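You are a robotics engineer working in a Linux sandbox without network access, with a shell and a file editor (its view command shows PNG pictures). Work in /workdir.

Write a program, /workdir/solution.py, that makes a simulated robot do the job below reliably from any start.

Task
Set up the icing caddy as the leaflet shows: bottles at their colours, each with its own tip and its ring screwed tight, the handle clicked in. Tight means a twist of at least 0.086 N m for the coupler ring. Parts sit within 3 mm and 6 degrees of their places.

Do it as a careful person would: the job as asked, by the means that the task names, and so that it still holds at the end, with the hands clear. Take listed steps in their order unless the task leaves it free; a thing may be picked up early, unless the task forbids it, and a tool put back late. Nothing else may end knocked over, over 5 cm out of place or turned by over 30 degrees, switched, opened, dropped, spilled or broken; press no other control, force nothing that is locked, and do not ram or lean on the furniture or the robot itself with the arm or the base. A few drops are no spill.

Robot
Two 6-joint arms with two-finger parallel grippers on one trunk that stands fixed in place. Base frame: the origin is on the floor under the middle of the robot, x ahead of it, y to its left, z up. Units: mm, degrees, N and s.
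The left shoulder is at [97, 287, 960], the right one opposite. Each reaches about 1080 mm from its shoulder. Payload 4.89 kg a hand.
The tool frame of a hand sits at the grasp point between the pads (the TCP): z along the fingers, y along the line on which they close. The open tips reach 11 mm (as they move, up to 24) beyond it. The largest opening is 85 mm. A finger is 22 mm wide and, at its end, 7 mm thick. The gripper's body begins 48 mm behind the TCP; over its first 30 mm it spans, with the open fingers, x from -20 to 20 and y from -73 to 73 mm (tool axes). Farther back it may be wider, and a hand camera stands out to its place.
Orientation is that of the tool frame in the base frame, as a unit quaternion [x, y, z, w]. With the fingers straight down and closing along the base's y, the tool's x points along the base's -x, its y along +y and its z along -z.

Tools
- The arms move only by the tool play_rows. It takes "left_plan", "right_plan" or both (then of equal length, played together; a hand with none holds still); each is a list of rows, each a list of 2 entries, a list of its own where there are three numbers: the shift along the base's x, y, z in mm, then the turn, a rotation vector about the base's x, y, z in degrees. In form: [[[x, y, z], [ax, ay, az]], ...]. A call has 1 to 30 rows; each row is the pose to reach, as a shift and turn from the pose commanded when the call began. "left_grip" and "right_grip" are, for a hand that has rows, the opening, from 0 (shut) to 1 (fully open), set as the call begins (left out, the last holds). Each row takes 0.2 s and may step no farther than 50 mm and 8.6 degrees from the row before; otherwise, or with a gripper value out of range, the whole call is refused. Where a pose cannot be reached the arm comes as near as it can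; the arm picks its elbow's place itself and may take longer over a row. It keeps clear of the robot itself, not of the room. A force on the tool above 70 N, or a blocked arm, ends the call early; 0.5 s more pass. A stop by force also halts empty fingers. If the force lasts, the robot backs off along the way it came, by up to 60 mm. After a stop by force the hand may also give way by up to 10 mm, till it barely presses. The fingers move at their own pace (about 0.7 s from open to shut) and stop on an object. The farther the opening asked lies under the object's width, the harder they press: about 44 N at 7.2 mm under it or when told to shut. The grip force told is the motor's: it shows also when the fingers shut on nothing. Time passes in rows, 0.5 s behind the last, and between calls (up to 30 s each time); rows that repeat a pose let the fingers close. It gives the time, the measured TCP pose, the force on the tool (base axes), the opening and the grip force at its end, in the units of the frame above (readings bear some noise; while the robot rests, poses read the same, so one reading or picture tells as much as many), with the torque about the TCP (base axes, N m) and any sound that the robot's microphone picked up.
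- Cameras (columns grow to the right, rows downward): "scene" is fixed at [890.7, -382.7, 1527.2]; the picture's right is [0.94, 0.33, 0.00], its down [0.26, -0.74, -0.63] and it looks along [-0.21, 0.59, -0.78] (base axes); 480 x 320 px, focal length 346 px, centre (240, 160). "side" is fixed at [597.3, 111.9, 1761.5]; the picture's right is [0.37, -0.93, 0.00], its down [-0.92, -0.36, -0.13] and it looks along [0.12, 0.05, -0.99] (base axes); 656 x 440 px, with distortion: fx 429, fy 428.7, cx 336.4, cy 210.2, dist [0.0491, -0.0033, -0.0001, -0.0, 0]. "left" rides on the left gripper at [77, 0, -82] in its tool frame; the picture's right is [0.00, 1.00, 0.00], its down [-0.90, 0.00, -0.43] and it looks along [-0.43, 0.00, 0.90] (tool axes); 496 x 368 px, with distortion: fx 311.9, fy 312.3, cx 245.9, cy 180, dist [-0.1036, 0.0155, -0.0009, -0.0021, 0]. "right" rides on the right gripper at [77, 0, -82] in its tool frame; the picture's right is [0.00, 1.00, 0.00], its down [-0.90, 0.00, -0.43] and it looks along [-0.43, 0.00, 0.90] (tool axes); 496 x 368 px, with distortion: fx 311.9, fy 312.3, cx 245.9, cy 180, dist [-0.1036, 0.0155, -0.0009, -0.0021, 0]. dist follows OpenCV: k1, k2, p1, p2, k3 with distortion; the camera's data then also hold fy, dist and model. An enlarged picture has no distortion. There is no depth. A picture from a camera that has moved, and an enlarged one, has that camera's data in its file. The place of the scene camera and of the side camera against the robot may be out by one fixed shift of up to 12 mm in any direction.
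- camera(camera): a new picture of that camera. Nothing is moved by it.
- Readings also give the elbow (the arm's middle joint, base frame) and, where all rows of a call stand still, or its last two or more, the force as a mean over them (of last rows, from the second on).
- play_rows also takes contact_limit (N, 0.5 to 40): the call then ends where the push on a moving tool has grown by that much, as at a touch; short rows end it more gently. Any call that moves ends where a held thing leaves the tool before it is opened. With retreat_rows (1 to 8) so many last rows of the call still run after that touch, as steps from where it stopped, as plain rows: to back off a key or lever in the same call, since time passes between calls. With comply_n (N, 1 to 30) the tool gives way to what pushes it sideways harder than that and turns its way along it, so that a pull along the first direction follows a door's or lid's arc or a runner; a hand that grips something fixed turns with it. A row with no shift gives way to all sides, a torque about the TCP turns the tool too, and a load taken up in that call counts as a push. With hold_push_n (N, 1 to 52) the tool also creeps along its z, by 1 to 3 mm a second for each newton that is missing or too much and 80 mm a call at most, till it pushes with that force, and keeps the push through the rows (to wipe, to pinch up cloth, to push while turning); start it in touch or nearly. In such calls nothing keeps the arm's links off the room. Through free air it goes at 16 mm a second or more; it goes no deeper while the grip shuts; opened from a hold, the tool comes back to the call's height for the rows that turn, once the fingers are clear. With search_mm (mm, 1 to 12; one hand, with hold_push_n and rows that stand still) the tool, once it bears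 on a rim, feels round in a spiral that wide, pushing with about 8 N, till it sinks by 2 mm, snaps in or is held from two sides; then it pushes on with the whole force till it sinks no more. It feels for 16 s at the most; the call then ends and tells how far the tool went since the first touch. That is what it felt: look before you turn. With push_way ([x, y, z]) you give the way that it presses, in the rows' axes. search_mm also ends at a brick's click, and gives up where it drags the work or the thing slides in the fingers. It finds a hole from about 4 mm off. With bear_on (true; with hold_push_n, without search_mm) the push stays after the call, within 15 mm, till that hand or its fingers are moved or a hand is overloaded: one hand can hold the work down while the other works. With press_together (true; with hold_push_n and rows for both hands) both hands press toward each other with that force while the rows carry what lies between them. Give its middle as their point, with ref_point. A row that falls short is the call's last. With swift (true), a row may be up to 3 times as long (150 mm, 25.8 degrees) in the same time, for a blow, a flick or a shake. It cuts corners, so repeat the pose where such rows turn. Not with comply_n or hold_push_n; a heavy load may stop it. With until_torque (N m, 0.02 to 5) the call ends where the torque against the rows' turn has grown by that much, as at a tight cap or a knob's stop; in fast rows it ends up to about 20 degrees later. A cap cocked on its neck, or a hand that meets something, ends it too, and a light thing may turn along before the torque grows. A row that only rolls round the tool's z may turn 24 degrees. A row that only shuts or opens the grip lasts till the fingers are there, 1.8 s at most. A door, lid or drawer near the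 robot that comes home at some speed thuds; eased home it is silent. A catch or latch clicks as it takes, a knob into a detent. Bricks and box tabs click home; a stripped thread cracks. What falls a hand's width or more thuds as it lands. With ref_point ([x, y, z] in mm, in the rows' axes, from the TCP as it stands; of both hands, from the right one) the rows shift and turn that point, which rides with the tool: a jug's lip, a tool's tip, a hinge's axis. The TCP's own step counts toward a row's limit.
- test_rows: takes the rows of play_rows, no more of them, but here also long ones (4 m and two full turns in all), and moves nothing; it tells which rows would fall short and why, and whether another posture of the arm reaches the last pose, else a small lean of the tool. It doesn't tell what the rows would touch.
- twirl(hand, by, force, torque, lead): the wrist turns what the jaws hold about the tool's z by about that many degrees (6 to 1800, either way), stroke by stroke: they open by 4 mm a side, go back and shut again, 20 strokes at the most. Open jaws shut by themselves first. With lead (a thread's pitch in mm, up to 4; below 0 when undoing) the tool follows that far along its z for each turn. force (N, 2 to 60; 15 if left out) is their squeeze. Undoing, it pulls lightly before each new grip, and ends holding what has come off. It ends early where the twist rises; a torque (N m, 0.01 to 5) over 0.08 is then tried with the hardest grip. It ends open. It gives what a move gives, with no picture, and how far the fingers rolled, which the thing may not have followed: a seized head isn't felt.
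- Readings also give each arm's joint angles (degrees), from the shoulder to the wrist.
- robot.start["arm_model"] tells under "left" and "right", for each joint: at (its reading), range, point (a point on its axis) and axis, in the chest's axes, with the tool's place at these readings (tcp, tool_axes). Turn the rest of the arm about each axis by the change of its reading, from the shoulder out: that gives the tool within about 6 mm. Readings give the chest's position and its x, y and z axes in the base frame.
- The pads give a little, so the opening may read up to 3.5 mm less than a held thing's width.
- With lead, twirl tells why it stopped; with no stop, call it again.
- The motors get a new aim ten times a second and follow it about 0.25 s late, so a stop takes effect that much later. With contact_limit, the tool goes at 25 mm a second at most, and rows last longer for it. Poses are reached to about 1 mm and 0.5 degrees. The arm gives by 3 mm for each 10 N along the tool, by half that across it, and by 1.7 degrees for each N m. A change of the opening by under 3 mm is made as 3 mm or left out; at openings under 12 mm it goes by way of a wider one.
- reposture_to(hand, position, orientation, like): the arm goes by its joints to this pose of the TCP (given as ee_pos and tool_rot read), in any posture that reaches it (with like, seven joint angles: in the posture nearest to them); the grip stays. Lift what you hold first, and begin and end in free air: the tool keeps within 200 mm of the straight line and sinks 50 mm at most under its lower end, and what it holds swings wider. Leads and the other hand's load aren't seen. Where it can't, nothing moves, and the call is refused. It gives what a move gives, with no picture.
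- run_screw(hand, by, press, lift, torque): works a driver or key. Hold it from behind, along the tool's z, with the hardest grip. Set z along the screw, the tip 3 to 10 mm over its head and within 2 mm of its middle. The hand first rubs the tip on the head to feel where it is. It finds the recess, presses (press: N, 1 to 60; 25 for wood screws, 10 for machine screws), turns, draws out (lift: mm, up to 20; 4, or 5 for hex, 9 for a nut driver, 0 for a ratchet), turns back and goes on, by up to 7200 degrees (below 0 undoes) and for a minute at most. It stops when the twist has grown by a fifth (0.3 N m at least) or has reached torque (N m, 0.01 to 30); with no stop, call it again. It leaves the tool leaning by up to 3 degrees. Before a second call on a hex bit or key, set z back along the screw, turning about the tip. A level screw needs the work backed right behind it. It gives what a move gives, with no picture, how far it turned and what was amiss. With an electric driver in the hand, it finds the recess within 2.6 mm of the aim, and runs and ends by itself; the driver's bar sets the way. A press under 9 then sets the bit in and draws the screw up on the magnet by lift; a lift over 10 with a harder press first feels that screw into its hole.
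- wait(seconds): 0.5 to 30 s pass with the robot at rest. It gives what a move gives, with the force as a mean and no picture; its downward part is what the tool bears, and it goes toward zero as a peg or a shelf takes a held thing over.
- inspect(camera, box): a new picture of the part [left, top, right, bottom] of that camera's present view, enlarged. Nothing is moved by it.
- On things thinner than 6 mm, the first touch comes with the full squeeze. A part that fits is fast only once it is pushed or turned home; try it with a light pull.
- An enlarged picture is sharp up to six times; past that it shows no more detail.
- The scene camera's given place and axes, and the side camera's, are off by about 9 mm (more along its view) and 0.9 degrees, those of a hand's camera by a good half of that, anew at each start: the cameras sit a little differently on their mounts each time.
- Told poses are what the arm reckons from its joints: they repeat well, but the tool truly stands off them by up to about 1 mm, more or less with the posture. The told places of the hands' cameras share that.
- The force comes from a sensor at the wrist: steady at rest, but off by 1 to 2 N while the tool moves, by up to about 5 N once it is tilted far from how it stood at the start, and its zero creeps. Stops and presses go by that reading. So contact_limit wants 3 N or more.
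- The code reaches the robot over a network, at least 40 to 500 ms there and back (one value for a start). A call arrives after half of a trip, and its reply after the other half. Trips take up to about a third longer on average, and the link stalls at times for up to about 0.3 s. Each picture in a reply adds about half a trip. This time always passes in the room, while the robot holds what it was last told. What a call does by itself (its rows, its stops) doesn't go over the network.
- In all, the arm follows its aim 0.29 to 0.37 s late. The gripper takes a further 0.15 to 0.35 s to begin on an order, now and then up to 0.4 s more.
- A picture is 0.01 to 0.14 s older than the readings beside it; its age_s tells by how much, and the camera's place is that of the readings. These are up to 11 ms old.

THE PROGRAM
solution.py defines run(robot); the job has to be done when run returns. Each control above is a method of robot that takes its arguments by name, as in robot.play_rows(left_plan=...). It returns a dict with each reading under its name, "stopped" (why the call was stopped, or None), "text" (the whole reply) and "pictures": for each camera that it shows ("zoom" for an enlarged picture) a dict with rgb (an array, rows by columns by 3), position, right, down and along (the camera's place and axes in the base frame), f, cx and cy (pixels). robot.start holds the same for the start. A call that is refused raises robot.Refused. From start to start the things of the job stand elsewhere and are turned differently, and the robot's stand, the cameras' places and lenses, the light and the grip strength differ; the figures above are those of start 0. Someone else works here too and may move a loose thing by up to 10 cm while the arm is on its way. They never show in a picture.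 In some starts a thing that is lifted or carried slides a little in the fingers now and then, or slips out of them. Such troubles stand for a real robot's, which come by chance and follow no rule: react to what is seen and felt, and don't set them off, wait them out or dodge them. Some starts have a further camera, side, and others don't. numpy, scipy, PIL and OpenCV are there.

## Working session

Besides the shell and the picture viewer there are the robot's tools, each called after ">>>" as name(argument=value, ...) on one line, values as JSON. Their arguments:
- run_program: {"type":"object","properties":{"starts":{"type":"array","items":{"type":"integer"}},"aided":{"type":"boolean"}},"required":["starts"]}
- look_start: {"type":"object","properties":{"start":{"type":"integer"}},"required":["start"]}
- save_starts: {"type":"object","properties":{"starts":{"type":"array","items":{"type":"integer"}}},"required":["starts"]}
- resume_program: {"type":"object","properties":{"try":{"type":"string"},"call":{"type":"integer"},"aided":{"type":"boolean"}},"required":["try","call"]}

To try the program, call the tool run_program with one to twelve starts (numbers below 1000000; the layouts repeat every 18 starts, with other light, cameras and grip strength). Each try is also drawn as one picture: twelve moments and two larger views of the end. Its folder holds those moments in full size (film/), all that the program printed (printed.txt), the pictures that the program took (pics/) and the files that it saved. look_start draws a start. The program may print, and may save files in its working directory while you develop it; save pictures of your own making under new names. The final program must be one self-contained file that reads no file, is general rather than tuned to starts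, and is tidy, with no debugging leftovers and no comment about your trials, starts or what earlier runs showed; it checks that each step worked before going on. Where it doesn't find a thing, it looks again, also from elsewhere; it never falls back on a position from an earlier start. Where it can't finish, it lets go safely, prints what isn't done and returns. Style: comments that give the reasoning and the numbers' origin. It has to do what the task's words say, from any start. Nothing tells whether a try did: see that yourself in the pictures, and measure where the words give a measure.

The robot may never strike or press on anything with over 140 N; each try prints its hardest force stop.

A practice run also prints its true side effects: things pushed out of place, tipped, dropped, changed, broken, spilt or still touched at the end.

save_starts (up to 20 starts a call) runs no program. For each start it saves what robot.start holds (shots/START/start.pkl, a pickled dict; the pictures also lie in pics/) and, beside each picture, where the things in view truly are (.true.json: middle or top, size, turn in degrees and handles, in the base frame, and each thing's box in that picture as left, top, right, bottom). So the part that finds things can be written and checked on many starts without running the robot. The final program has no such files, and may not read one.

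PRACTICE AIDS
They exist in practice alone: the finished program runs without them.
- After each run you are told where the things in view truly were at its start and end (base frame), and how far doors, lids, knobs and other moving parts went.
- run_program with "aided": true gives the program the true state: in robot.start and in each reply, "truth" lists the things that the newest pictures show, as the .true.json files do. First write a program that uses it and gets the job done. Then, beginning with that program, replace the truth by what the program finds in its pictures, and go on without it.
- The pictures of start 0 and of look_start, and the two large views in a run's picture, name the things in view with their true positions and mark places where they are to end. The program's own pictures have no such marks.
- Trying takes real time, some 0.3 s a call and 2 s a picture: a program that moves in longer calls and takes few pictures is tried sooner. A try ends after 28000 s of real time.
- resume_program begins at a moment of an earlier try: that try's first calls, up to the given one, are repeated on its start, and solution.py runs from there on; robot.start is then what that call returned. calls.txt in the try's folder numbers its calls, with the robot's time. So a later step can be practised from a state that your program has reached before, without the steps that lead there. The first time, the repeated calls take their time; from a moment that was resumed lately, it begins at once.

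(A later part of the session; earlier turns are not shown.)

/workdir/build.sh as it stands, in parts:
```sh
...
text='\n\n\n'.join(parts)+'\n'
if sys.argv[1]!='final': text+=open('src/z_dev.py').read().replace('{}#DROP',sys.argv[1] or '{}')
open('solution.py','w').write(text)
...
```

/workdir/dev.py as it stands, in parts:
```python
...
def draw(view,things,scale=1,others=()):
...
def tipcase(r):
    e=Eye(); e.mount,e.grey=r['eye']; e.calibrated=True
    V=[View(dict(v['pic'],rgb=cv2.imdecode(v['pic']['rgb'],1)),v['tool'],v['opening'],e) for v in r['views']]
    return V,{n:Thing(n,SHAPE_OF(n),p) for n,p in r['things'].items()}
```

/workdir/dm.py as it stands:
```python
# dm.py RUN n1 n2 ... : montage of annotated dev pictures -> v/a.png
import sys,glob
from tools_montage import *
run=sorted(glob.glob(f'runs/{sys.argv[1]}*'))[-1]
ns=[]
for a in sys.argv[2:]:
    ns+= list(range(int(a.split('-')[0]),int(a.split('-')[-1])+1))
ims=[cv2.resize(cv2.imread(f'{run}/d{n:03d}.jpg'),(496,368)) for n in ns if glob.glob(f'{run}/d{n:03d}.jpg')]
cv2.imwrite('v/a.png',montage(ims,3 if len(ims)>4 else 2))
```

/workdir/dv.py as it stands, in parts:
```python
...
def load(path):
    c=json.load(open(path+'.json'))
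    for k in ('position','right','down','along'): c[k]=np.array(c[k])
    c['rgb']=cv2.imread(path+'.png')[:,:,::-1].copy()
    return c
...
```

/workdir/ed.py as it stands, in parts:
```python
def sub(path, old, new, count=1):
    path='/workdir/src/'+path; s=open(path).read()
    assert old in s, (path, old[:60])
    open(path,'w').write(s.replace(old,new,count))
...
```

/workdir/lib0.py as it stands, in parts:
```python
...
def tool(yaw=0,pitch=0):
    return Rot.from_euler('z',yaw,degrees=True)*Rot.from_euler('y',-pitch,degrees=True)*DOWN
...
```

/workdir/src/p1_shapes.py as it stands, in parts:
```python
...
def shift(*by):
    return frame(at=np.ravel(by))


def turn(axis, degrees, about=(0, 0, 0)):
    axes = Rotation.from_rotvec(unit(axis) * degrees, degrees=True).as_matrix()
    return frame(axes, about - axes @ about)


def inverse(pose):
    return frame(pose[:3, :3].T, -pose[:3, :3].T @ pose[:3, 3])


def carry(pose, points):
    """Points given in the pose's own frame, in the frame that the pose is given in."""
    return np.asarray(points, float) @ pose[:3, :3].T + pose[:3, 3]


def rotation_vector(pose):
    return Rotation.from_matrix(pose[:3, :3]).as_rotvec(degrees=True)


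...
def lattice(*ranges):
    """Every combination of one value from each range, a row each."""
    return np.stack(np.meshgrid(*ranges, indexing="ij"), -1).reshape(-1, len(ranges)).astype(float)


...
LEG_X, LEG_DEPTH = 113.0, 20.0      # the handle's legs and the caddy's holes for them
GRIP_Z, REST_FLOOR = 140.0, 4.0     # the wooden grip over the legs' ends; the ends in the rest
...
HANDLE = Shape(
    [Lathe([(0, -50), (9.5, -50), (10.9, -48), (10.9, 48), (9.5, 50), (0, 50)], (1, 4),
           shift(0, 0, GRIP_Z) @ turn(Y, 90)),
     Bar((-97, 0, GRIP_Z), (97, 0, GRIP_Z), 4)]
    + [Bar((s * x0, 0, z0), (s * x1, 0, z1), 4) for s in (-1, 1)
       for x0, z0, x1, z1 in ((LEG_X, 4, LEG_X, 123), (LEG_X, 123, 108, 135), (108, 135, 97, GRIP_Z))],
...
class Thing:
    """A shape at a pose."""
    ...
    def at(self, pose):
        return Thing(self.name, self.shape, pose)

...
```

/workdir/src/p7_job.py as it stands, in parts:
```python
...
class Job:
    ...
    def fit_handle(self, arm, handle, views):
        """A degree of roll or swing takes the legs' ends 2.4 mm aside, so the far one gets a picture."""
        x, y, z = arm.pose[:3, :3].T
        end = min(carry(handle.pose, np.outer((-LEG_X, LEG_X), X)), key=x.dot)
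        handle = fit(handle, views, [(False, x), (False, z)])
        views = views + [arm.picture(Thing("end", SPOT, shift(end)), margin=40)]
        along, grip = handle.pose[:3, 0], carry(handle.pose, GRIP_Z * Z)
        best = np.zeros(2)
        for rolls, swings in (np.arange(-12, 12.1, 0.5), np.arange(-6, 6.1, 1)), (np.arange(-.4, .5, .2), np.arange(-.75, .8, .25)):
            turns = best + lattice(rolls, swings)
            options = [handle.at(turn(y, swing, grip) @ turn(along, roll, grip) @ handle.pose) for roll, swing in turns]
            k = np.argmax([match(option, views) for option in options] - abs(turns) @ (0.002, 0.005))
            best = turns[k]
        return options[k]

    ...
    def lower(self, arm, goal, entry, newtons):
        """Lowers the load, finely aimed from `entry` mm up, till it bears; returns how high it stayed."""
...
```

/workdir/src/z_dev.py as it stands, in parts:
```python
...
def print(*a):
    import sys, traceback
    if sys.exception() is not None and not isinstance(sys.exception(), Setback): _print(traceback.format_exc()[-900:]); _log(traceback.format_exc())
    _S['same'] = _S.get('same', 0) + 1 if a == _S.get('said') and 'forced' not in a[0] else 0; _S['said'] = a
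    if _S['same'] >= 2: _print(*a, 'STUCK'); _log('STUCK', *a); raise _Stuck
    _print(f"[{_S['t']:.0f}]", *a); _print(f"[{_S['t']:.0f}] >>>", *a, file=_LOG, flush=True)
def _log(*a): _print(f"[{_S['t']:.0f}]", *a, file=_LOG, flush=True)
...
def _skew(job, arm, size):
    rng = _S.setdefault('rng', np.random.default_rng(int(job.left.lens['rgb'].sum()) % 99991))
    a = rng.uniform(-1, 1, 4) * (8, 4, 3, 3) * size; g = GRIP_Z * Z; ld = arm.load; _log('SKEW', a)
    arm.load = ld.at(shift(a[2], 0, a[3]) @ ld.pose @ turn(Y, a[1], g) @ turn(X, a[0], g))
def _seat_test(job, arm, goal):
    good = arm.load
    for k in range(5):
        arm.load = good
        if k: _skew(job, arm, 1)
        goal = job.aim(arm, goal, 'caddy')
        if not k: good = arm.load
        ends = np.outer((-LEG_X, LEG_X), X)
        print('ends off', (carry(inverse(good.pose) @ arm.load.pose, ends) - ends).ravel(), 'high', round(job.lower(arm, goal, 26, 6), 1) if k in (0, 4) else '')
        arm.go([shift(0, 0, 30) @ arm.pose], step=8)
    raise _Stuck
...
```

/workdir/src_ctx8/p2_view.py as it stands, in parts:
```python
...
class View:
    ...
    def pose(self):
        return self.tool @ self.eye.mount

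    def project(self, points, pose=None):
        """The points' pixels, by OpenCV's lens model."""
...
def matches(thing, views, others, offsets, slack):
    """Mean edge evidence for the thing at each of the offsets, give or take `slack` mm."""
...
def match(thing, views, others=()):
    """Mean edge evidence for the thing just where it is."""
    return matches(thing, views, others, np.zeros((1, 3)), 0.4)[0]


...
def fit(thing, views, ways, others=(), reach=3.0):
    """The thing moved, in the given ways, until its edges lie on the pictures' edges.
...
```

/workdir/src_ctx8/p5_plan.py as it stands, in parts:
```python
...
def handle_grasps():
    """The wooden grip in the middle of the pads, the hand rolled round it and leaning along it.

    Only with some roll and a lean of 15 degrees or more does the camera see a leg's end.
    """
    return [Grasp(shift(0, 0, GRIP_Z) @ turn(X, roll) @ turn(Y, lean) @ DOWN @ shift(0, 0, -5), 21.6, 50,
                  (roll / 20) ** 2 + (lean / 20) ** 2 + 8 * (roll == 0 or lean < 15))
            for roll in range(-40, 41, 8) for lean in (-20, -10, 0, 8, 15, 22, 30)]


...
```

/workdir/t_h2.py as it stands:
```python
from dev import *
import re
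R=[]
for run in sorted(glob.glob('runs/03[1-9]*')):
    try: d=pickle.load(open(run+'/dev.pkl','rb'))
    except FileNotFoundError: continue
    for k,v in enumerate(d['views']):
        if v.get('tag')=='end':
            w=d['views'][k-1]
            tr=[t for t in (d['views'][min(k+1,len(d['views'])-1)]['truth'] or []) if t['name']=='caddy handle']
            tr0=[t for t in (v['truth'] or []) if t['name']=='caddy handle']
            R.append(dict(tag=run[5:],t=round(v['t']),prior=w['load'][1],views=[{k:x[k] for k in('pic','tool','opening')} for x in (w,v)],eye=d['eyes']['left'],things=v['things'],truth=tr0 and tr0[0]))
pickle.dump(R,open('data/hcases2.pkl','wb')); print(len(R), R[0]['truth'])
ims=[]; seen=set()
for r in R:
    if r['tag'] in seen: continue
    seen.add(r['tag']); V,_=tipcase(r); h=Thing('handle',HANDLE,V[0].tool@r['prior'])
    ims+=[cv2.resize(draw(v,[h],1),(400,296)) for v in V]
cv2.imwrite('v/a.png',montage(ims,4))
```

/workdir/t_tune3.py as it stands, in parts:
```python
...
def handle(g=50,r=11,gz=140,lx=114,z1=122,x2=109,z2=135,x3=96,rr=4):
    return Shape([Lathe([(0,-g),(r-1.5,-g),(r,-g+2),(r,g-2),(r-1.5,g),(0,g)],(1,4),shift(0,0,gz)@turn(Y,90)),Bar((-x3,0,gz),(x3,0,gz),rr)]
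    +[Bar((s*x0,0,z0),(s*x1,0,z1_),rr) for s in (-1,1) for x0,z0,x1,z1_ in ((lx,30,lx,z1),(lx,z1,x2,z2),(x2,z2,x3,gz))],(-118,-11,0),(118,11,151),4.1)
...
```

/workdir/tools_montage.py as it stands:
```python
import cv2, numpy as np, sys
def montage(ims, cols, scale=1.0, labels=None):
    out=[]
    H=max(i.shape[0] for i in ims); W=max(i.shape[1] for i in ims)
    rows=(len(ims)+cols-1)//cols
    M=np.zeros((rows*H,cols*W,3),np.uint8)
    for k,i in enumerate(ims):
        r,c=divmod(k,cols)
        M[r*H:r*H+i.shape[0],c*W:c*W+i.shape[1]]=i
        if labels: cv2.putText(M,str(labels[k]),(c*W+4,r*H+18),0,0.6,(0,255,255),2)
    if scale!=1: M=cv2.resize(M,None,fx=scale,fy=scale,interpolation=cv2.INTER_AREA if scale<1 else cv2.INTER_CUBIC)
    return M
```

```bash
cd /workdir && python - <<'EOF'
from ed import *
sub('p7_job.py','end = min(carry(handle.pose','end = max(carry(handle.pose')
sub('p7_job.py','so the far one gets a picture','so the one in sight is enlarged')
sub('p5_plan.py','(roll / 20) ** 2 + (lean / 20) ** 2 + 8 * (roll == 0 or lean < 15))','(roll / 20) ** 2 + ((lean - 22) / 5) ** 2 + 8 * (roll == 0))')
sub('z_dev.py',"print('ends off', (carry(inverse(good.pose) @ arm.load.pose, ends) - ends).ravel(), 'high', round(job.lower(arm, goal, 26, 6), 1) if k in (0, 4) else '')",
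 "_log('ENDS', (carry(inverse(good.pose) @ arm.load.pose, ends) - ends).ravel(), 'high', round(job.lower(arm, goal, 26, 6), 1) if k in (0, 4) else '')")
EOF
./build.sh "{'only':1}"; sed -n '/def plans/,$p' src/p5_plan.py
```

```text
2226 solution.py
    def plans(self, arm, thing, goals):
        """The arm's best way to bring the thing in one hold to each goal pose that allows one."""
        for grasps in filter(None, GRASPS[thing.shape][:2]):
            taking, takes = self.holds(arm, thing, grasps)
            usable = np.isfinite(taking)
            if usable.any():
                break
        grasps, taking, takes = list(itertools.compress(grasps, usable)), taking[usable], takes[usable]
        transfers = []
        for goal in goals if grasps else []:
            putting, puts = self.holds(arm, thing.at(goal), grasps, leaving=True)
            costs = taking + putting + [grasp.cost for grasp in grasps]
            k = costs.argmin()
            if np.isfinite(costs[k]):
                transfers.append(Transfer(costs[k], arm, thing, grasps[k], takes[k],
                                          puts[k] @ inverse(grasps[k].pose)))
        return transfers

    def mid_stroke(self, arm, ring, ignore):
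        """The tool's pose on the ring from which it can turn half a stroke and more either way."""
        grasps = pinches(RING_WIDTH, 2.5, (STROKE_OPENING,), (0, 3, 6, 10, 14, 18, 24))
        axis = ring.pose[:3, 3]
        tools = np.array([shift(axis) @ pose for grasp in grasps for pose in headings(grasp.pose, 15)])
        costs = np.repeat([4 * grasp.cost for grasp in grasps], len(tools) // len(grasps))
        costs += np.mean([self.pose_costs(arm, turn(Z, angle, axis) @ tools, (STROKE_OPENING,), ignore,
                                          (RING_HOME - RING_STARTS, HOVER))
                          for angle in np.linspace(STROKE / 2, -STROKE / 2 - 15, 6)], 0)
        if np.isinf(costs.min()):
            raise Setback(f"the hand has no room to turn the {ring.name}")
        return tools[costs.argmin()]

    def tucked_in(self, arm, tools):
        """The poses, drawn in where they would overstretch the arm or bring it to the wall."""
        tools = np.array(tools)
        for _ in range(6):
            posture = Posture(arm, tools)
            tools[:, :3, 3] -= np.maximum(posture.span - LONGEST_SPAN, 0)[:, None] * posture.out
            tools[:, 1, 3] -= np.maximum((posture.balls[..., 1] + Posture.RADII).max(1) - self.wall, 0)
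        return tools

    def route(self, arm, goal, opening):
        """Poses to the goal: up, across and down, and no higher than is needed.

        An empty hand goes over everything that stands loose, as that may have been moved.
        """
        ends = np.array([arm.pose, goal])
        twist = safe_twist(arm, goal)
        gaps = self.clearances(arm, ends, opening, load=arm.load)
        wanted = np.minimum(gaps.min(1, keepdims=True) - 1, 24 if arm.load else 15)  # a load may sag
        wanted[1] = min(wanted[1], -1)  # the wall has its margin in it already
        short = np.linalg.norm((goal - arm.pose)[:3, 3]) < 60
        best = (-np.inf, None)
        heights = (0, 60, 110, 160, 220, 300)[0 if short or arm.load else 2:]
        for pair in sorted(itertools.product(heights, heights), key=sum):
            a, b = (shift(0, 0, max(height - gap, 0)) @ end for end, height, gap in zip(ends, pair, gaps[0]))
            poses = between(arm.pose, a, 15) + between(a, b, 15, twist) + between(b, goal, 15)
            poses = self.tucked_in(arm, poses)
            spare = (self.clearances(arm, poses, opening, load=arm.load) - wanted).min()
            if np.all(abs(Posture(arm, poses).spin) < SPIN_LIMIT + 5) and spare > best[0]:
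                best = (spare, poses)
            if best[0] >= 0:
                break
        if best[0] < -10:
            raise Setback(f"the {arm.side} arm has no clear way")
        return thinned(best[1])

    def viewpoints(self, arm, thing, count):
        """Tool poses for close views of the thing, from directions well apart."""
        tools = np.array([aimed_at(thing.middle, yaw, lean, distance) for yaw in range(0, 360, 20)
                          for lean in (0, 15, 30) for distance in (210, 270, 340)])
        eyes = (tools @ arm.eye.mount)[:, :3, 3]
        cost = self.pose_costs(arm, tools, (OPEN,), (), (0, -15))
        cost += np.linalg.norm(eyes - thing.middle, axis=1) / 50
        corners = thing.middle + 0.7 * (carry(thing.pose, thing.shape.bounds) - thing.middle)
        for k in np.flatnonzero(np.isfinite(cost)):
            cost[k] += 8 * hidden(corners, eyes[k], self.others(thing.name)).mean()
        chosen = []
        while len(chosen) < count and np.isfinite(cost).any():
            k = cost.argmin()
            chosen.append(tools[k])
            cost += 8 * np.exp(-(angle_between(eyes - thing.middle, eyes[k] - thing.middle) / 28) ** 2)
        return chosen


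def safe_twist(arm, goal):
    """The turn about the vertical from here to the goal that doesn't pass the last joint's stop."""
    posture = Posture(arm, np.array([arm.pose, goal]))
    _, _, z, w = Rotation.from_matrix((goal @ inverse(arm.pose))[:3, :3]).as_quat()
    twist = 2 * np.degrees(np.arctan2(z, w))
    by_joints = np.degrees(np.diff(posture.pan)[0]) - np.diff(posture.spin)[0]
    return by_joints + wrap(twist - by_joints)


def release_opening(grasp):
    """5.5 mm a side frees the part and still fits between its neighbours."""
    return min(grasp.opening, grasp.width + 11)


def thinned(poses):
    """Only as many of the closely spaced poses as the rows' limits need."""
    kept = [poses[0]]
    for pose, following in zip(poses[1:], poses[2:]):
        if (np.linalg.norm((following - kept[-1])[:3, 3]) > 35
                or np.linalg.norm(rotation_vector(following @ inverse(kept[-1]))) > 5.9):
            kept.append(pose)
    return kept + [poses[-1]]
```

>>> run_program(starts=[78,416,210,413], aided=true)

```text
start 78: the program ran to its end; ended at 233 s after 92 calls; force stops 0; side effects: ib handle is still touched; picture: runs/032_start78/film.png
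truly, at the start (base frame, mm): pink icing bottle middle [708.0, 430.0, 785.0], turned 87.0 degrees; silver icing tip middle [856.0, 25.0, 767.0], turned -90.0 degrees; green icing bottle middle [743.0, 333.0, 785.0], turned -173.0 degrees; gold icing tip middle [800.0, -60.0, 757.0], turned 78.0 degrees; blue icing bottle middle [785.0, 439.0, 785.0], turned -25.0 degrees; black icing tip middle [759.0, 173.0, 757.0], turned 85.0 degrees; coupler ring middle [701.0, 177.0, 748.0], turned -42.0 degrees; coupler ring middle [712.0, 41.0, 748.0], turned -125.0 degrees; coupler ring middle [742.0, -55.0, 748.0], turned 136.0 degrees; caddy handle middle [799.0, 532.0, 819.0], turned -2.0 degrees; glass storage jar middle [419.0, 711.0, 1030.0], turned 9.0 degrees; golden syrup bottle middle [278.0, 683.0, 1031.0], turned -1.0 degrees; nozzle stand middle [856.0, 25.0, 751.0], turned -90.0 degrees
truly, at the end (base frame, mm): pink icing bottle middle [708.0, 430.0, 785.0], turned 87.0 degrees; silver icing tip middle [856.0, 25.0, 767.0], turned -90.0 degrees; green icing bottle middle [743.0, 333.0, 785.0], turned -173.0 degrees; gold icing tip middle [800.0, -60.0, 757.0], turned 78.0 degrees; blue icing bottle middle [785.0, 439.0, 785.0], turned -25.0 degrees; black icing tip middle [759.0, 173.0, 757.0], turned 85.0 degrees; coupler ring middle [701.0, 177.0, 748.0], turned -42.0 degrees; coupler ring middle [712.0, 41.0, 748.0], turned -125.0 degrees; coupler ring middle [742.0, -55.0, 748.0], turned 136.0 degrees; caddy handle middle [833.0, 246.0, 892.0], turned -90.0 degrees; icing caddy middle [836.0, 250.0, 760.0], turned -90.0 degrees; leaflet middle [1033.0, 142.0, 873.0], turned -101.0 degrees; nozzle stand middle [856.0, 25.0, 751.0], turned -90.0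 degrees; handle rest middle [799.0, 532.0, 757.0], turned -92.0 degrees

start 416: the program ran to its end; ended at 227 s after 91 calls; force stops 0; side effects: ib handle is still touched; picture: runs/032_start416/film.png
truly, at the start (base frame, mm): pink icing bottle middle [766.0, 373.0, 785.0], turned -60.0 degrees; silver icing tip middle [728.0, 66.0, 757.0], turned -107.0 degrees; green icing bottle middle [788.0, 476.0, 785.0], turned -70.0 degrees; gold icing tip middle [982.0, -26.0, 748.0], turned 51.0 degrees; blue icing bottle middle [982.0, 451.0, 785.0], turned -63.0 degrees; black icing tip middle [945.0, 100.0, 767.0], turned 155.0 degrees; coupler ring middle [758.0, 248.0, 748.0], turned 155.0 degrees; coupler ring middle [754.0, 170.0, 748.0], turned 175.0 degrees; coupler ring middle [793.0, 3.0, 748.0], turned -142.0 degrees; caddy handle middle [867.0, 579.0, 819.0], turned -5.0 degrees; golden syrup bottle middle [328.0, 733.0, 1031.0], turned -1.0 degrees; glass storage jar middle [469.0, 761.0, 1030.0], turned 9.0 degrees; lid middle [469.0, 761.0, 1115.0], turned 9.0 degrees
truly, at the end (base frame, mm): pink icing bottle middle [766.0, 373.0, 785.0], turned -60.0 degrees; silver icing tip middle [728.0, 66.0, 757.0], turned -107.0 degrees; green icing bottle middle [788.0, 476.0, 785.0], turned -70.0 degrees; gold icing tip middle [982.0, -26.0, 748.0], turned 51.0 degrees; blue icing bottle middle [982.0, 451.0, 785.0], turned -63.0 degrees; black icing tip middle [945.0, 100.0, 767.0], turned 155.0 degrees; coupler ring middle [758.0, 248.0, 748.0], turned 155.0 degrees; coupler ring middle [754.0, 170.0, 748.0], turned 175.0 degrees; coupler ring middle [793.0, 3.0, 748.0], turned -142.0 degrees; caddy handle middle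 [885.0, 300.0, 867.0], turned -90.0 degrees; icing caddy middle [886.0, 300.0, 760.0], turned -90.0 degrees; leaflet middle [1143.0, 350.0, 873.0], turned -87.0 degrees; nozzle stand middle [937.0, 60.0, 751.0], turned -82.0 degrees; handle rest middle [867.0, 579.0, 757.0], turned -95.0 degrees

start 210: the program ran to its end; ended at 220 s after 91 calls; force stops 0; side effects: ib handle is still touched; picture: runs/032_start210/film.png
truly, at the start (base frame, mm): pink icing bottle middle [732.0, 408.0, 785.0], turned -79.0 degrees; silver icing tip middle [800.0, -28.0, 757.0], turned -102.0 degrees; green icing bottle middle [735.0, 322.0, 785.0], turned -57.0 degrees; gold icing tip middle [791.0, -135.0, 757.0], turned 160.0 degrees; blue icing bottle middle [954.0, 276.0, 785.0], turned -115.0 degrees; black icing tip middle [954.0, 146.0, 767.0], turned 129.0 degrees; coupler ring middle [693.0, 176.0, 748.0], turned 46.0 degrees; coupler ring middle [665.0, -35.0, 748.0], turned -131.0 degrees; coupler ring middle [712.0, -100.0, 748.0], turned 72.0 degrees; caddy handle middle [808.0, 490.0, 819.0], turned -1.0 degrees; glass storage jar middle [419.0, 661.0, 1030.0], turned 9.0 degrees; tape spool middle [808.0, -372.0, 825.0], turned 155.0 degrees; empty core middle [808.0, -372.0, 824.0], turned 108.0 degrees
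truly, at the end (base frame, mm): pink icing bottle middle [732.0, 408.0, 785.0], turned -79.0 degrees; silver icing tip middle [800.0, -28.0, 757.0], turned -102.0 degrees; green icing bottle middle [735.0, 322.0, 785.0], turned -57.0 degrees; gold icing tip middle [791.0, -135.0, 757.0], turned 160.0 degrees; blue icing bottle middle [954.0, 276.0, 785.0], turned -115.0 degrees; black icing tip middle [954.0, 146.0, 767.0], turned 129.0 degrees; coupler ring middle [693.0, 176.0, 748.0], turned 46.0 degrees; coupler ring middle [665.0, -35.0, 748.0], turned -131.0 degrees; coupler ring middle [712.0, -100.0, 748.0], turned 72.0 degrees; caddy handle middle [834.0, 200.0, 883.0], turned -91.0 degrees; icing caddy middle [836.0, 199.0, 760.0], turned -90.0 degrees; nozzle stand middle [945.0, 80.0, 751.0], turned -89.0 degrees; leaflet middle [1108.0, 283.0, 873.0], turned -93.0 degrees; handle rest middle [808.0, 490.0, 757.0], turned -91.0 degrees

start 413: the program ran to its end; ended at 232 s after 89 calls; force stops 0; side effects: ib handle is still touched; picture: runs/032_start413/film.png
truly, at the start (base frame, mm): pink icing bottle middle [693.0, 478.0, 785.0], turned -83.0 degrees; silver icing tip middle [980.0, 50.0, 757.0], turned -171.0 degrees; green icing bottle middle [675.0, 399.0, 785.0], turned -17.0 degrees; gold icing tip middle [828.0, -42.0, 757.0], turned 170.0 degrees; blue icing bottle middle [928.0, 489.0, 785.0], turned -177.0 degrees; black icing tip middle [903.0, 91.0, 747.0], turned 130.0 degrees; coupler ring middle [656.0, 232.0, 748.0], turned -13.0 degrees; coupler ring middle [672.0, 131.0, 748.0], turned -57.0 degrees; coupler ring middle [682.0, 46.0, 748.0], turned 108.0 degrees; caddy handle middle [830.0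, 570.0, 819.0], turned 1.0 degrees; golden syrup bottle middle [278.0, 733.0, 1031.0], turned -1.0 degrees; lid middle [419.0, 761.0, 1115.0], turned 9.0 degrees; glass storage jar middle [419.0, 761.0, 1030.0], turned 9.0 degrees
truly, at the end (base frame, mm): pink icing bottle middle [693.0, 478.0, 785.0], turned -83.0 degrees; silver icing tip middle [980.0, 50.0, 757.0], turned -171.0 degrees; green icing bottle middle [675.0, 399.0, 785.0], turned -17.0 degrees; gold icing tip middle [828.0, -42.0, 757.0], turned 170.0 degrees; blue icing bottle middle [928.0, 489.0, 785.0], turned -177.0 degrees; black icing tip middle [903.0, 91.0, 747.0], turned 130.0 degrees; coupler ring middle [656.0, 232.0, 748.0], turned -13.0 degrees; coupler ring middle [672.0, 131.0, 748.0], turned -57.0 degrees; coupler ring middle [682.0, 46.0, 748.0], turned 108.0 degrees; caddy handle middle [831.0, 301.0, 885.0], turned -89.0 degrees; icing caddy middle [836.0, 300.0, 760.0], turned -90.0 degrees; leaflet middle [1101.0, 356.0, 873.0], turned -90.0 degrees; nozzle stand middle [856.0, 75.0, 751.0], turned -90.0 degrees; handle rest middle [830.0, 570.0, 757.0], turned -89.0 degrees
```

```bash
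cd /workdir && for s in 78 416 210 413; do echo "== $s"; grep 'SKEW\|ENDS\|TAKE\|>>>' runs/032_start$s/log.txt | cut -c1-110 | sed 's/^\[[0-9]*\] //' | tr '\n' ' ' | sed 's/SKEW/\nSKEW/g; s/  */ /g'; echo; done; sed -i "s/03\[1-9\]/03[2-9]/" t_h2.py; python t_h2.py >/dev/null; python dm.py 032_start78 11 13 15 17 19 20 >/dev/null; python - <<'EOF'
from dev import *
R=pickle.load(open('data/hcases2.pkl','rb')); ims=[]
for k,r in enumerate(R):
    V,_=tipcase(r)
    nxt=R[k]; 
    ims.append(cv2.resize(draw(V[1],[],1),(320,237)))
cv2.imwrite('v/a.png',montage(ims,5))
EOF
```

```text
== 78
TAKE handle left cost 3.2 open 50 lean 32 yaw 8 -> lean 32 yaw -81 [835.7 249. 759.6] ENDS [-0. -0. -0. 0. 0. 0.] high 0.7 
SKEW [-5.1 3.5 1.3 -2.7] ENDS [-13. 4.8 9.5 -14. 8. -11.6] high 
SKEW [0.6 2.5 2.3 0.8] ENDS [-4.9 2.9 6.2 -5. 0.9 0.7] high 
SKEW [3. 3.1 2.4 1.3] ENDS [ -9.7 5. 12.6 -10.2 6.2 -2.4] high 
SKEW [-4.8 3.5 0. -1.7] ENDS [-10.9 4.4 6.9 -11.6 6. -10.4] high 22.6 
== 416
TAKE handle left cost 4.6 open 50 lean 28 yaw 2 -> lean 28 yaw -84 [885.6 300.7 759.2] ENDS [ 0. 0. -0. 0. -0. 0.] high 2.5 
SKEW [-0.6 0. -1.2 2.8] ENDS [-1.1 0.3 -0.8 -1.1 1.1 -2.7] high 
SKEW [-4.8 -2.5 -1.6 -0.4] ENDS [-0.4 -0.1 -5. -0.5 5.1 -6.9] high 
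SKEW [-3.4 -1.8 1.7 -1.9] ENDS [-0. -0.3 -3.8 -0. 3.4 -4.7] high 
SKEW [-6.9 -0.1 -1.8 1.5] ENDS [ 0.3 -1.1 -1.1 0.3 -1.1 -0.9] high 2.2 
== 210
TAKE handle left cost 3.5 open 50 lean 38 yaw 11 -> lean 38 yaw -78 [836.3 200.6 759.3] ENDS [-0. -0. 0. 0. 0. -0.] high 3.4 
SKEW [ 4.1 -2.9 -1.1 2.9] ENDS [ 7.5 -4.8 -4.7 7.2 -4.8 6.8] high 
SKEW [-6.6 -1.2 1.8 -2.7] ENDS [ 0.1 0.2 -1.5 0.1 2.8 -1.1] high 
SKEW [ 0.2 -0.7 -0.9 -1.7] ENDS [ 3.3 -1.9 -1.8 3.2 -3.4 3.3] high 
SKEW [ 3.1 0. -2. 2.5] ENDS [-3.3 2.2 0.6 -3.4 6.9 -7.1] high 15.9 
== 413
TAKE handle left cost 3.2 open 50 lean 32 yaw 10 -> lean 32 yaw -81 [835.6 298.4 760.2] ENDS [-0. 0. -0. 0. -0. 0.] high 3.3 
SKEW [-2.6 -1.2 2.4 0.3] ENDS [-1. -0. -7.5 -1. 2. -7.2] high 
SKEW [ 3.5 -1.2 -2.2 0.9] ENDS [ 0.2 -0. -1.5 0.2 2.8 -3.2] high 
SKEW [ 2.9 -2.3 -1.3 1.9] ENDS [ 2.7 -0.7 -4.1 2.6 1.3 0.5] high 
SKEW [-6.1 3.3 -1.3 -1.7] ENDS [-11.3 5.7 6.4 -12.2 8.9 -13.8] high 17.0 
```

View /workdir/v/a.png

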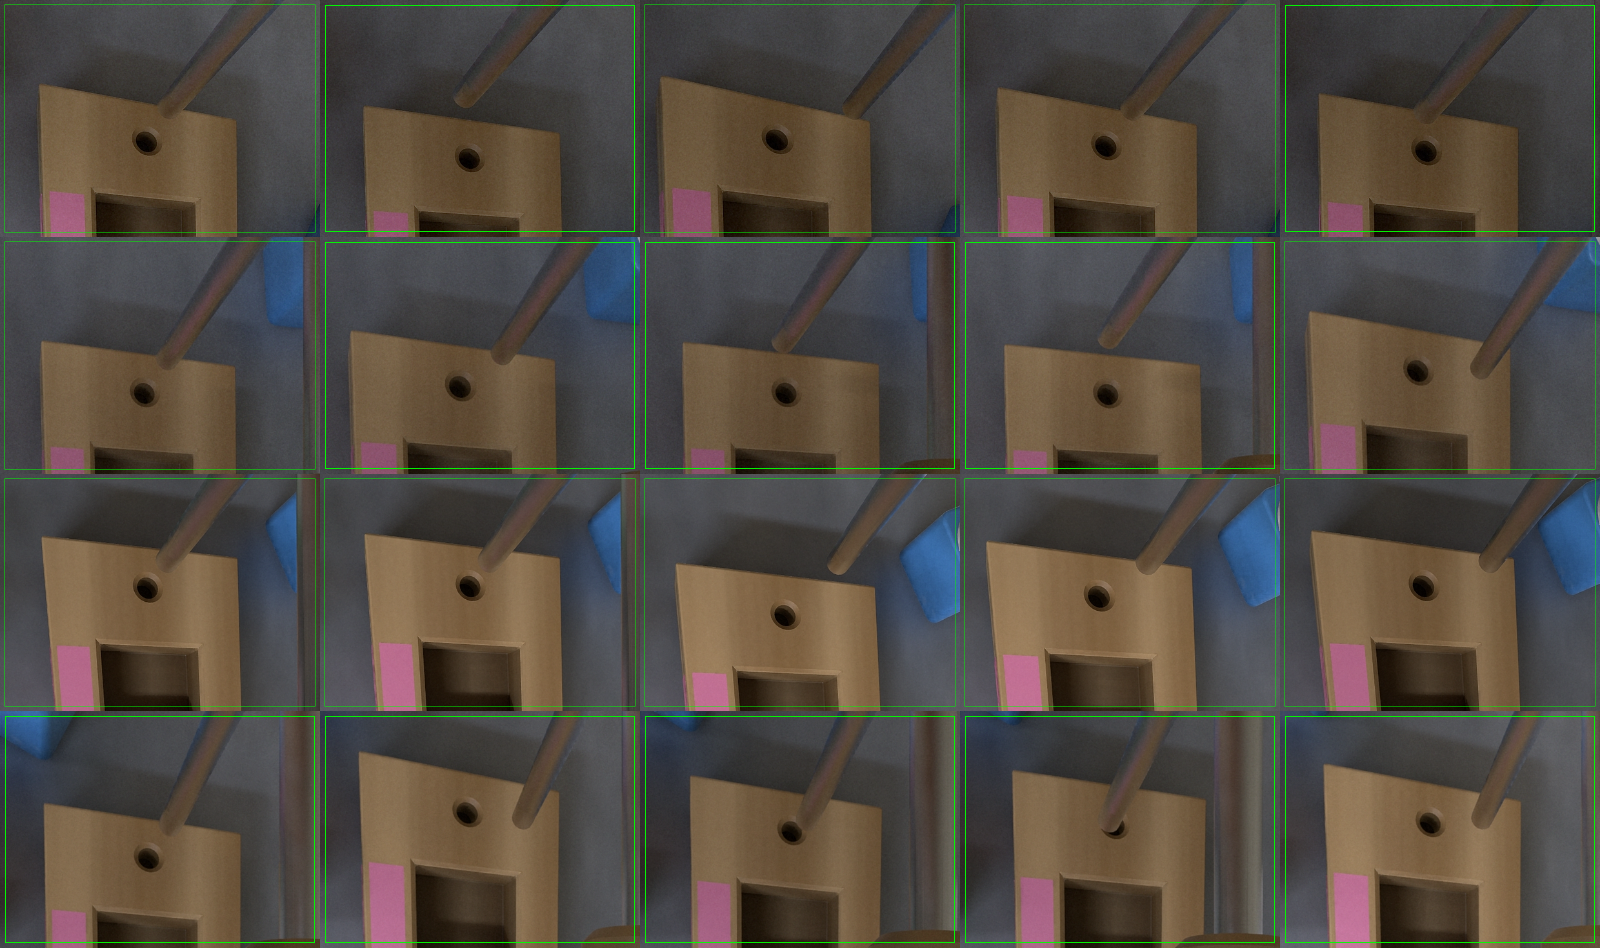

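```bash
cd /workdir && cat > t_h3.py <<'EOF'
from dev import *
import multiprocessing as mp
cv2.setNumThreads(1)
R=pickle.load(open('data/hcases2.pkl','rb')); ends=np.outer((-LEG_X,LEG_X),X)
def best_of(options,views,slack,pen=0):
    s=np.array([matches(o,views,(),np.zeros((1,3)),slack)[0] for o in options])-pen
    return options[int(np.argmax(s))]
def measure(handle,views,mode):
    x,y,z=views[0].tool[:3,:3].T; whole,close=views
    side=np.sign(handle.pose[:3,0]@x)
    for rnd in range(mode.get('rounds',1)):
        slides=lattice(np.arange(-12,12.1,.75),np.arange(-9,9.1,1.5))
        offs=slides@np.array([x,z])
        k=np.argmax(matches(handle,[whole],(),offs,0.5)-mode.get('ps',0.003)*np.linalg.norm(offs,axis=1))
        handle=handle.at(shift(offs[k])@handle.pose)
        if mode.get('fit1'): handle=fit(handle,[whole],[(False,x),(False,z)],reach=1)
        along,rim=handle.pose[:3,0],carry(handle.pose,(50*side,0,GRIP_Z))
        turns=lattice(np.arange(-12,12.1,.5),np.arange(-7,7.1,.5))
        if mode.get('fast'):
            end=carry(handle.pose,(LEG_X*side,0,0))
        options=[handle.at(turn(y,s,rim)@turn(along,r,rim)@handle.pose) for r,s in turns]
        handle=best_of(options,views if mode.get('both') else [close],mode.get('slack',.7),abs(turns)@mode.get('pen',(0.002,0.004)))
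        if mode.get('final',1): handle=fit(handle,views,[(False,x),(False,z),(True,y),(True,handle.pose[:3,0]),(False,y)],reach=1.5)
    return handle
def refs():
    out={}
    for tag in sorted({r['tag'] for r in R}):
        rs=[r for r in R if r['tag']==tag]; V=[]
        for r in rs[:5]:
            for v in tipcase(r)[0]: v.tool=np.eye(4); V.append(v)
        h=Thing('handle',HANDLE,rs[0]['prior']); h2=measure(h,V[:2],{}); 
        h2=fit(h2,V,[(False,X),(False,Z),(True,Y),(True,h.pose[:3,0]),(False,Y)],reach=1.5); out[tag]=h2.pose
        print(tag,(carry(inverse(h.pose)@h2.pose,ends)-ends).ravel().round(1),round(match(h2,V[0::2]),2),round(match(h2,V[1::2]),2))
    return out
def one(a):
    k,mode,size=a; r=R[k]; V,_=tipcase(r); ref=REF[r['tag']]; rng=np.random.default_rng(k); e=[]
    for n in range(2):
        a=rng.uniform(-1,1,4)*(8,4,3,3)*size; g=GRIP_Z*Z
        prior=shift(a[2],0,a[3])@ref@turn(Y,a[1],g)@turn(X,a[0],g)
        h=measure(Thing('handle',HANDLE,V[0].tool@prior),V,mode)
        d=carry(inverse(V[0].tool@ref)@h.pose,ends)-ends; e.append([np.linalg.norm(d[:,:2],axis=1).max(),abs(d[0,2]-d[1,2])])
    return e
if __name__=='__main__':
    REF=refs()
    for mode in eval(sys.argv[1]):
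        t0=time.time()
        with mp.Pool(4) as p: e=np.array(p.map(one,[(k,mode,mode.get('size',1)) for k in range(len(R))])).reshape(-1,2)
        print(mode,'lateral med/90/max',np.percentile(e[:,0],(50,90,100)),'n>2.5:',(e[:,0]>2.5).sum(),'/',len(e),'dz',np.percentile(e[:,1],(50,90,100)),f'{time.time()-t0:.0f}s')
EOF
nproc; OMP_NUM_THREADS=1 timeout 560 python t_h3.py "[{},{'fit1':1}]"
```

```text
2
032_start210 [ 0.4 -1.3  0.6  0.4 -1.6  1. ] 0.53 0.53
032_start413 [ 1.1 -1.2  0.1  1.1 -1.8  1.4] 0.49 0.58
032_start416 [ 0.2 -1.8  0.   0.2 -1.8  0.2] 0.55 0.5
032_start78 [0.1 1.2 1.  0.1 1.5 0.3] 0.48 0.49
{} lateral med/90/max [ 4.68 16.09 47.89] n>2.5: 29 / 40 dz [ 1.7 16.1 25.3] 42s
{'fit1': 1} lateral med/90/max [ 5.35 14.97 47.8 ] n>2.5: 30 / 40 dz [ 1.67 16.32 29.75] 41s
```

```bash
cd /workdir && cat > t_h4.py <<'EOF'
from t_h3 import *
import t_h3
REF=refs(); ims=[]
for k in (1,6,11,16):
    r=R[k]; V,_=tipcase(r); ref=REF[r['tag']]; rng=np.random.default_rng(k)
    a=rng.uniform(-1,1,4)*(8,4,3,3); g=GRIP_Z*Z
    prior=shift(a[2],0,a[3])@ref@turn(Y,a[1],g)@turn(X,a[0],g)
    h=measure(Thing('handle',HANDLE,V[0].tool@prior),V,{}); t=h.at(V[0].tool@ref)
    d=inverse(t.pose)@h.pose
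    print(k,a,'res turn',rotation_vector(d),'rim',carry(d,(50,0,140))-(50,0,140),[round(match(x,[v]),2) for x in (h,t) for v in V])
    ims+=[cv2.resize(draw(v,[x],1),(400,296)) for x in (h,t) for v in V]
cv2.imwrite('v/a.png',montage(ims,4))
EOF
OMP_NUM_THREADS=1 python t_h4.py | tail -4
```

```text
1 [ 0.19  3.6  -2.14  2.69] res turn [ 1.62  2.6  -0.68] rim [ 0.28 -1.66  1.89] [np.float64(0.28), np.float64(0.26), np.float64(0.47), np.float64(0.41)]
6 [ 0.61 -1.25 -0.79 -0.75] res turn [0.04 0.05 0.59] rim [-0.32  1.91 -1.25] [np.float64(0.37), np.float64(0.38), np.float64(0.45), np.float64(0.38)]
11 [-5.94 -0.01  0.61 -2.83] res turn [0.42 0.44 0.2 ] rim [-0.06  0.5  -1.08] [np.float64(0.49), np.float64(0.38), np.float64(0.47), np.float64(0.38)]
16 [ 1.07 -0.55 -2.44 -0.91] res turn [0.08 0.02 0.25] rim [-0.09  0.63 -0.57] [np.float64(0.4), np.float64(0.36), np.float64(0.41), np.float64(0.36)]
```

View /workdir/v/a.png

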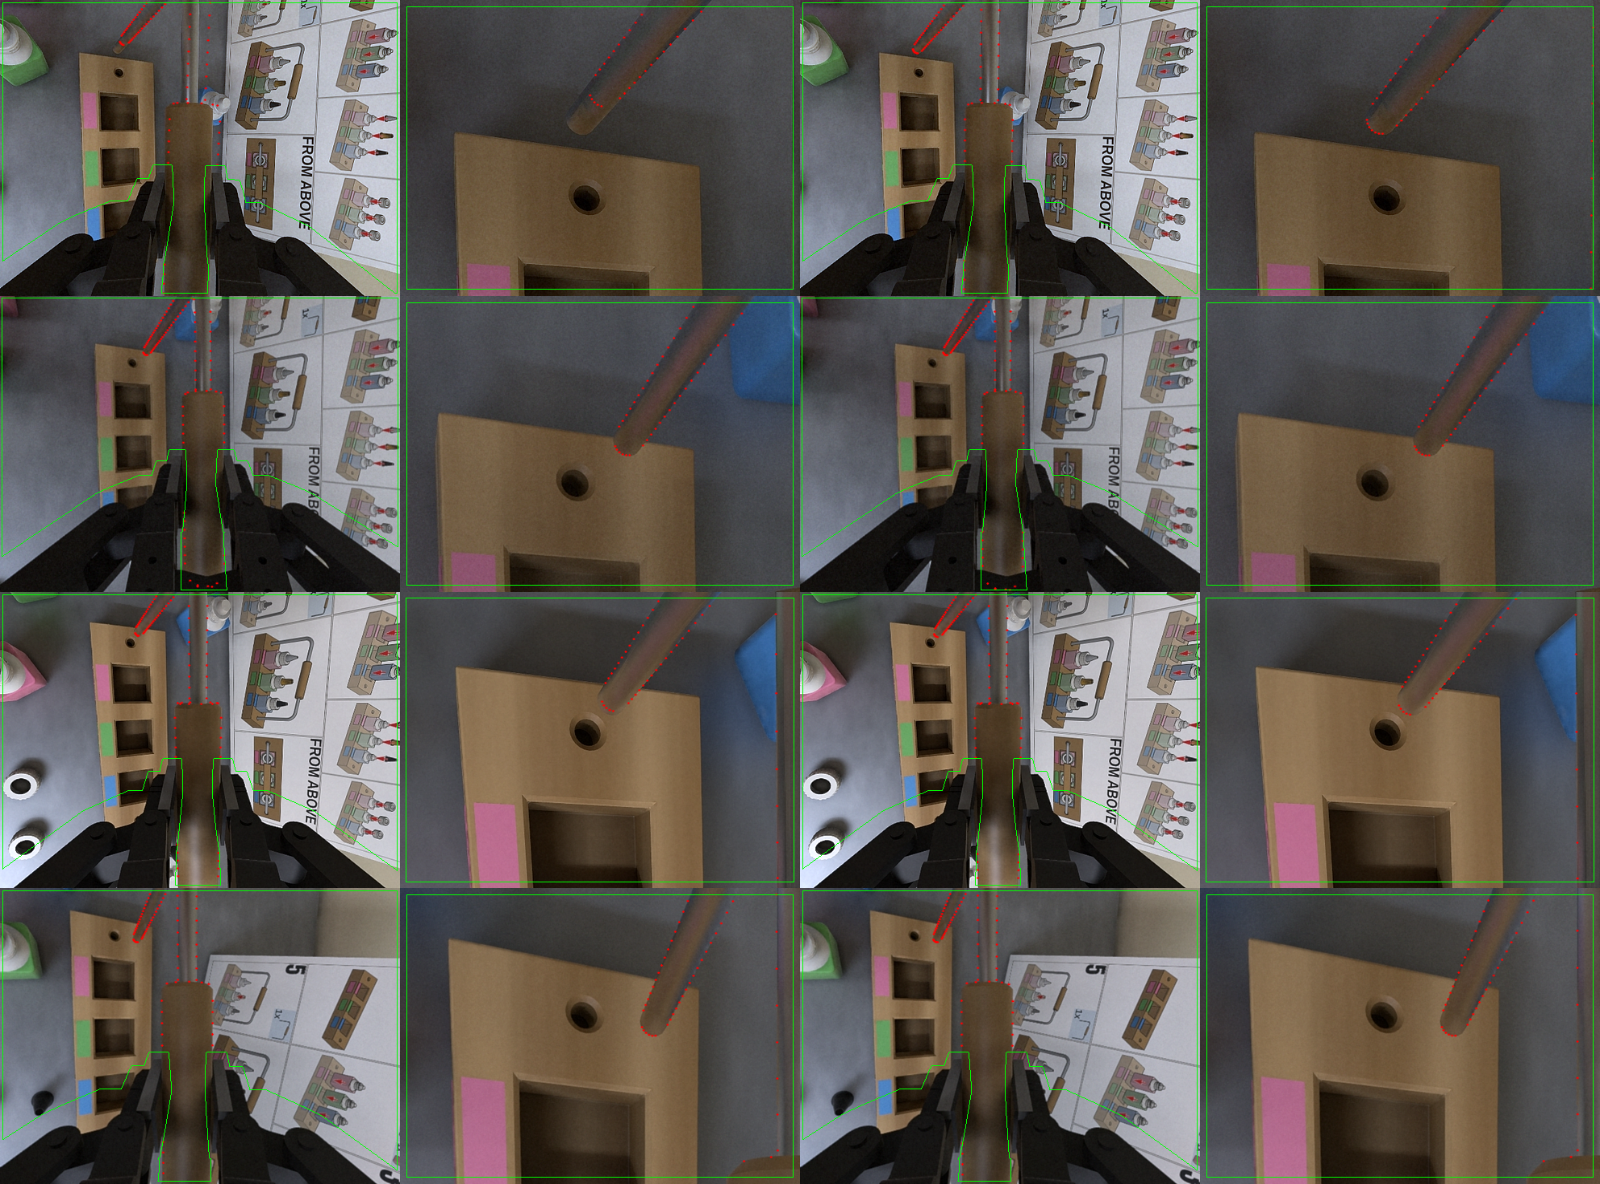

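```bash
cd /workdir && sed -i 's/prior=shift(a\[2\],0,a\[3\])@ref@turn(Y,a\[1\],g)@turn(X,a\[0\],g)/prior=shift(a[2],0,a[3])@turn(Y,a[1],carry(ref,g))@ref@turn(X,a[0],g)/; s/mp.Pool(4)/mp.Pool(2)/' t_h3.py t_h4.py && python - <<'EOF'
from ed import *
sub('z_dev.py',"ld.at(shift(a[2], 0, a[3]) @ ld.pose @ turn(Y, a[1], g) @ turn(X, a[0], g))","ld.at(shift(a[2], 0, a[3]) @ turn(Y, a[1], carry(ld.pose, g)) @ ld.pose @ turn(X, a[0], g))")
EOF
OMP_NUM_THREADS=1 timeout 570 python t_h3.py "[{},{'fit1':1},{'both':1},{'rounds':2},{'slack':.4},{'final':0}]" | tail -6
```

```text
{} lateral med/90/max [ 0.63  8.96 47.09] n>2.5: 10 / 40 dz [ 0.42  7.25 15.87] 43s
{'fit1': 1} lateral med/90/max [ 0.62  7.76 46.92] n>2.5: 10 / 40 dz [ 0.41  6.15 10.11] 45s
{'both': 1} lateral med/90/max [ 0.79  8.15 15.81] n>2.5: 12 / 40 dz [ 1.07  8.32 14.5 ] 103s
{'rounds': 2} lateral med/90/max [ 0.41 11.09 46.93] n>2.5: 11 / 40 dz [ 0.32  8.96 10.44] 88s
{'slack': 0.4} lateral med/90/max [ 0.65  7.78 17.17] n>2.5: 11 / 40 dz [ 0.47  8.32 18.33] 44s
{'final': 0} lateral med/90/max [ 1.76 11.42 46.76] n>2.5: 15 / 40 dz [ 1.72 11.28 21.2 ] 43s
```

```bash
cd /workdir && cat > t_h4.py <<'EOF'
from t_h3 import *
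REF=refs(); ims=[]; mode=eval(sys.argv[1])
for k,r in enumerate(R):
  V,_=tipcase(r); ref=REF[r['tag']]; rng=np.random.default_rng(k)
  for n in range(2):
    a=rng.uniform(-1,1,4)*(8,4,3,3); g=GRIP_Z*Z
    prior=shift(a[2],0,a[3])@turn(Y,a[1],carry(ref,g))@ref@turn(X,a[0],g)
    h=measure(Thing('handle',HANDLE,V[0].tool@prior),V,mode); t=h.at(V[0].tool@ref)
    d=inverse(t.pose)@h.pose; e=carry(d,ends)-ends
    if np.linalg.norm(e[:,:2],axis=1).max()<2.5: continue
    px=lambda p:V[0].project(carry(h.pose,p))-V[0].project(carry(t.pose,p))
    print(k,a.round(1),'turn',rotation_vector(d).round(1),'rim px',px((50,0,140)).round(0),'end px',px((113,0,0)).round(0),[float(round(match(x,[v]),2)) for x in (h,t) for v in V])
    ims+=[cv2.resize(draw(v,[h],1),(266,197)) for v in V]
if ims: cv2.imwrite('v/a.png',montage(ims[:24],6))
EOF
OMP_NUM_THREADS=1 python t_h4.py "{}" | tail -n +5
```

```text
1 [-3.  -0.6  2.  -0.5] turn [1.4 1.8 1.1] rim px [ 0. -5.] end px [ 6. -9.] [0.44, 0.36, 0.47, 0.41]
5 [ 4.9  2.5  0.1 -1.3] turn [1.2 1.4 0.6] rim px [-0. -6.] end px [ 4. -8.] [0.42, 0.45, 0.43, 0.44]
5 [-7.1 -0.9 -0.5 -2.7] turn [2.  2.6 1.1] rim px [-0. -5.] end px [  7. -11.] [0.41, 0.45, 0.43, 0.44]
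7 [ 2.   3.2  1.7 -1.6] turn [2.  2.7 1.2] rim px [-0. -1.] end px [  7. -10.] [0.4, 0.4, 0.43, 0.43]
7 [-3.2  3.  -3.   1.9] turn [1.2 1.5 0.7] rim px [-0. -7.] end px [ 5. -8.] [0.41, 0.41, 0.43, 0.43]
10 [ 0.2 -2.9  1.1  2.1] turn [0.8 0.5 0.2] rim px [-0. -2.] end px [ 2. -3.] [0.45, 0.38, 0.45, 0.36]
11 [-5.6  3.4 -2.6 -2.2] turn [4.  4.1 1.7] rim px [ 0. -3.] end px [ 12. -15.] [0.36, 0.36, 0.47, 0.38]
13 [ 5.8  2.8  1.9 -1.4] turn [3.4 2.8 1.2] rim px [ 0. -9.] end px [ 10. -14.] [0.48, 0.26, 0.47, 0.29]
13 [-6.8  3.6  0.7 -3. ] turn [1.9 1.6 0.7] rim px [ 0. -5.] end px [ 6. -8.] [0.48, 0.25, 0.47, 0.29]
18 [7.5 0.5 0.9 0.5] turn [19.7 -0.1 -0. ] rim px [-0.  1.] end px [56. -7.] [0.43, 0.42, 0.4, 0.42]
```

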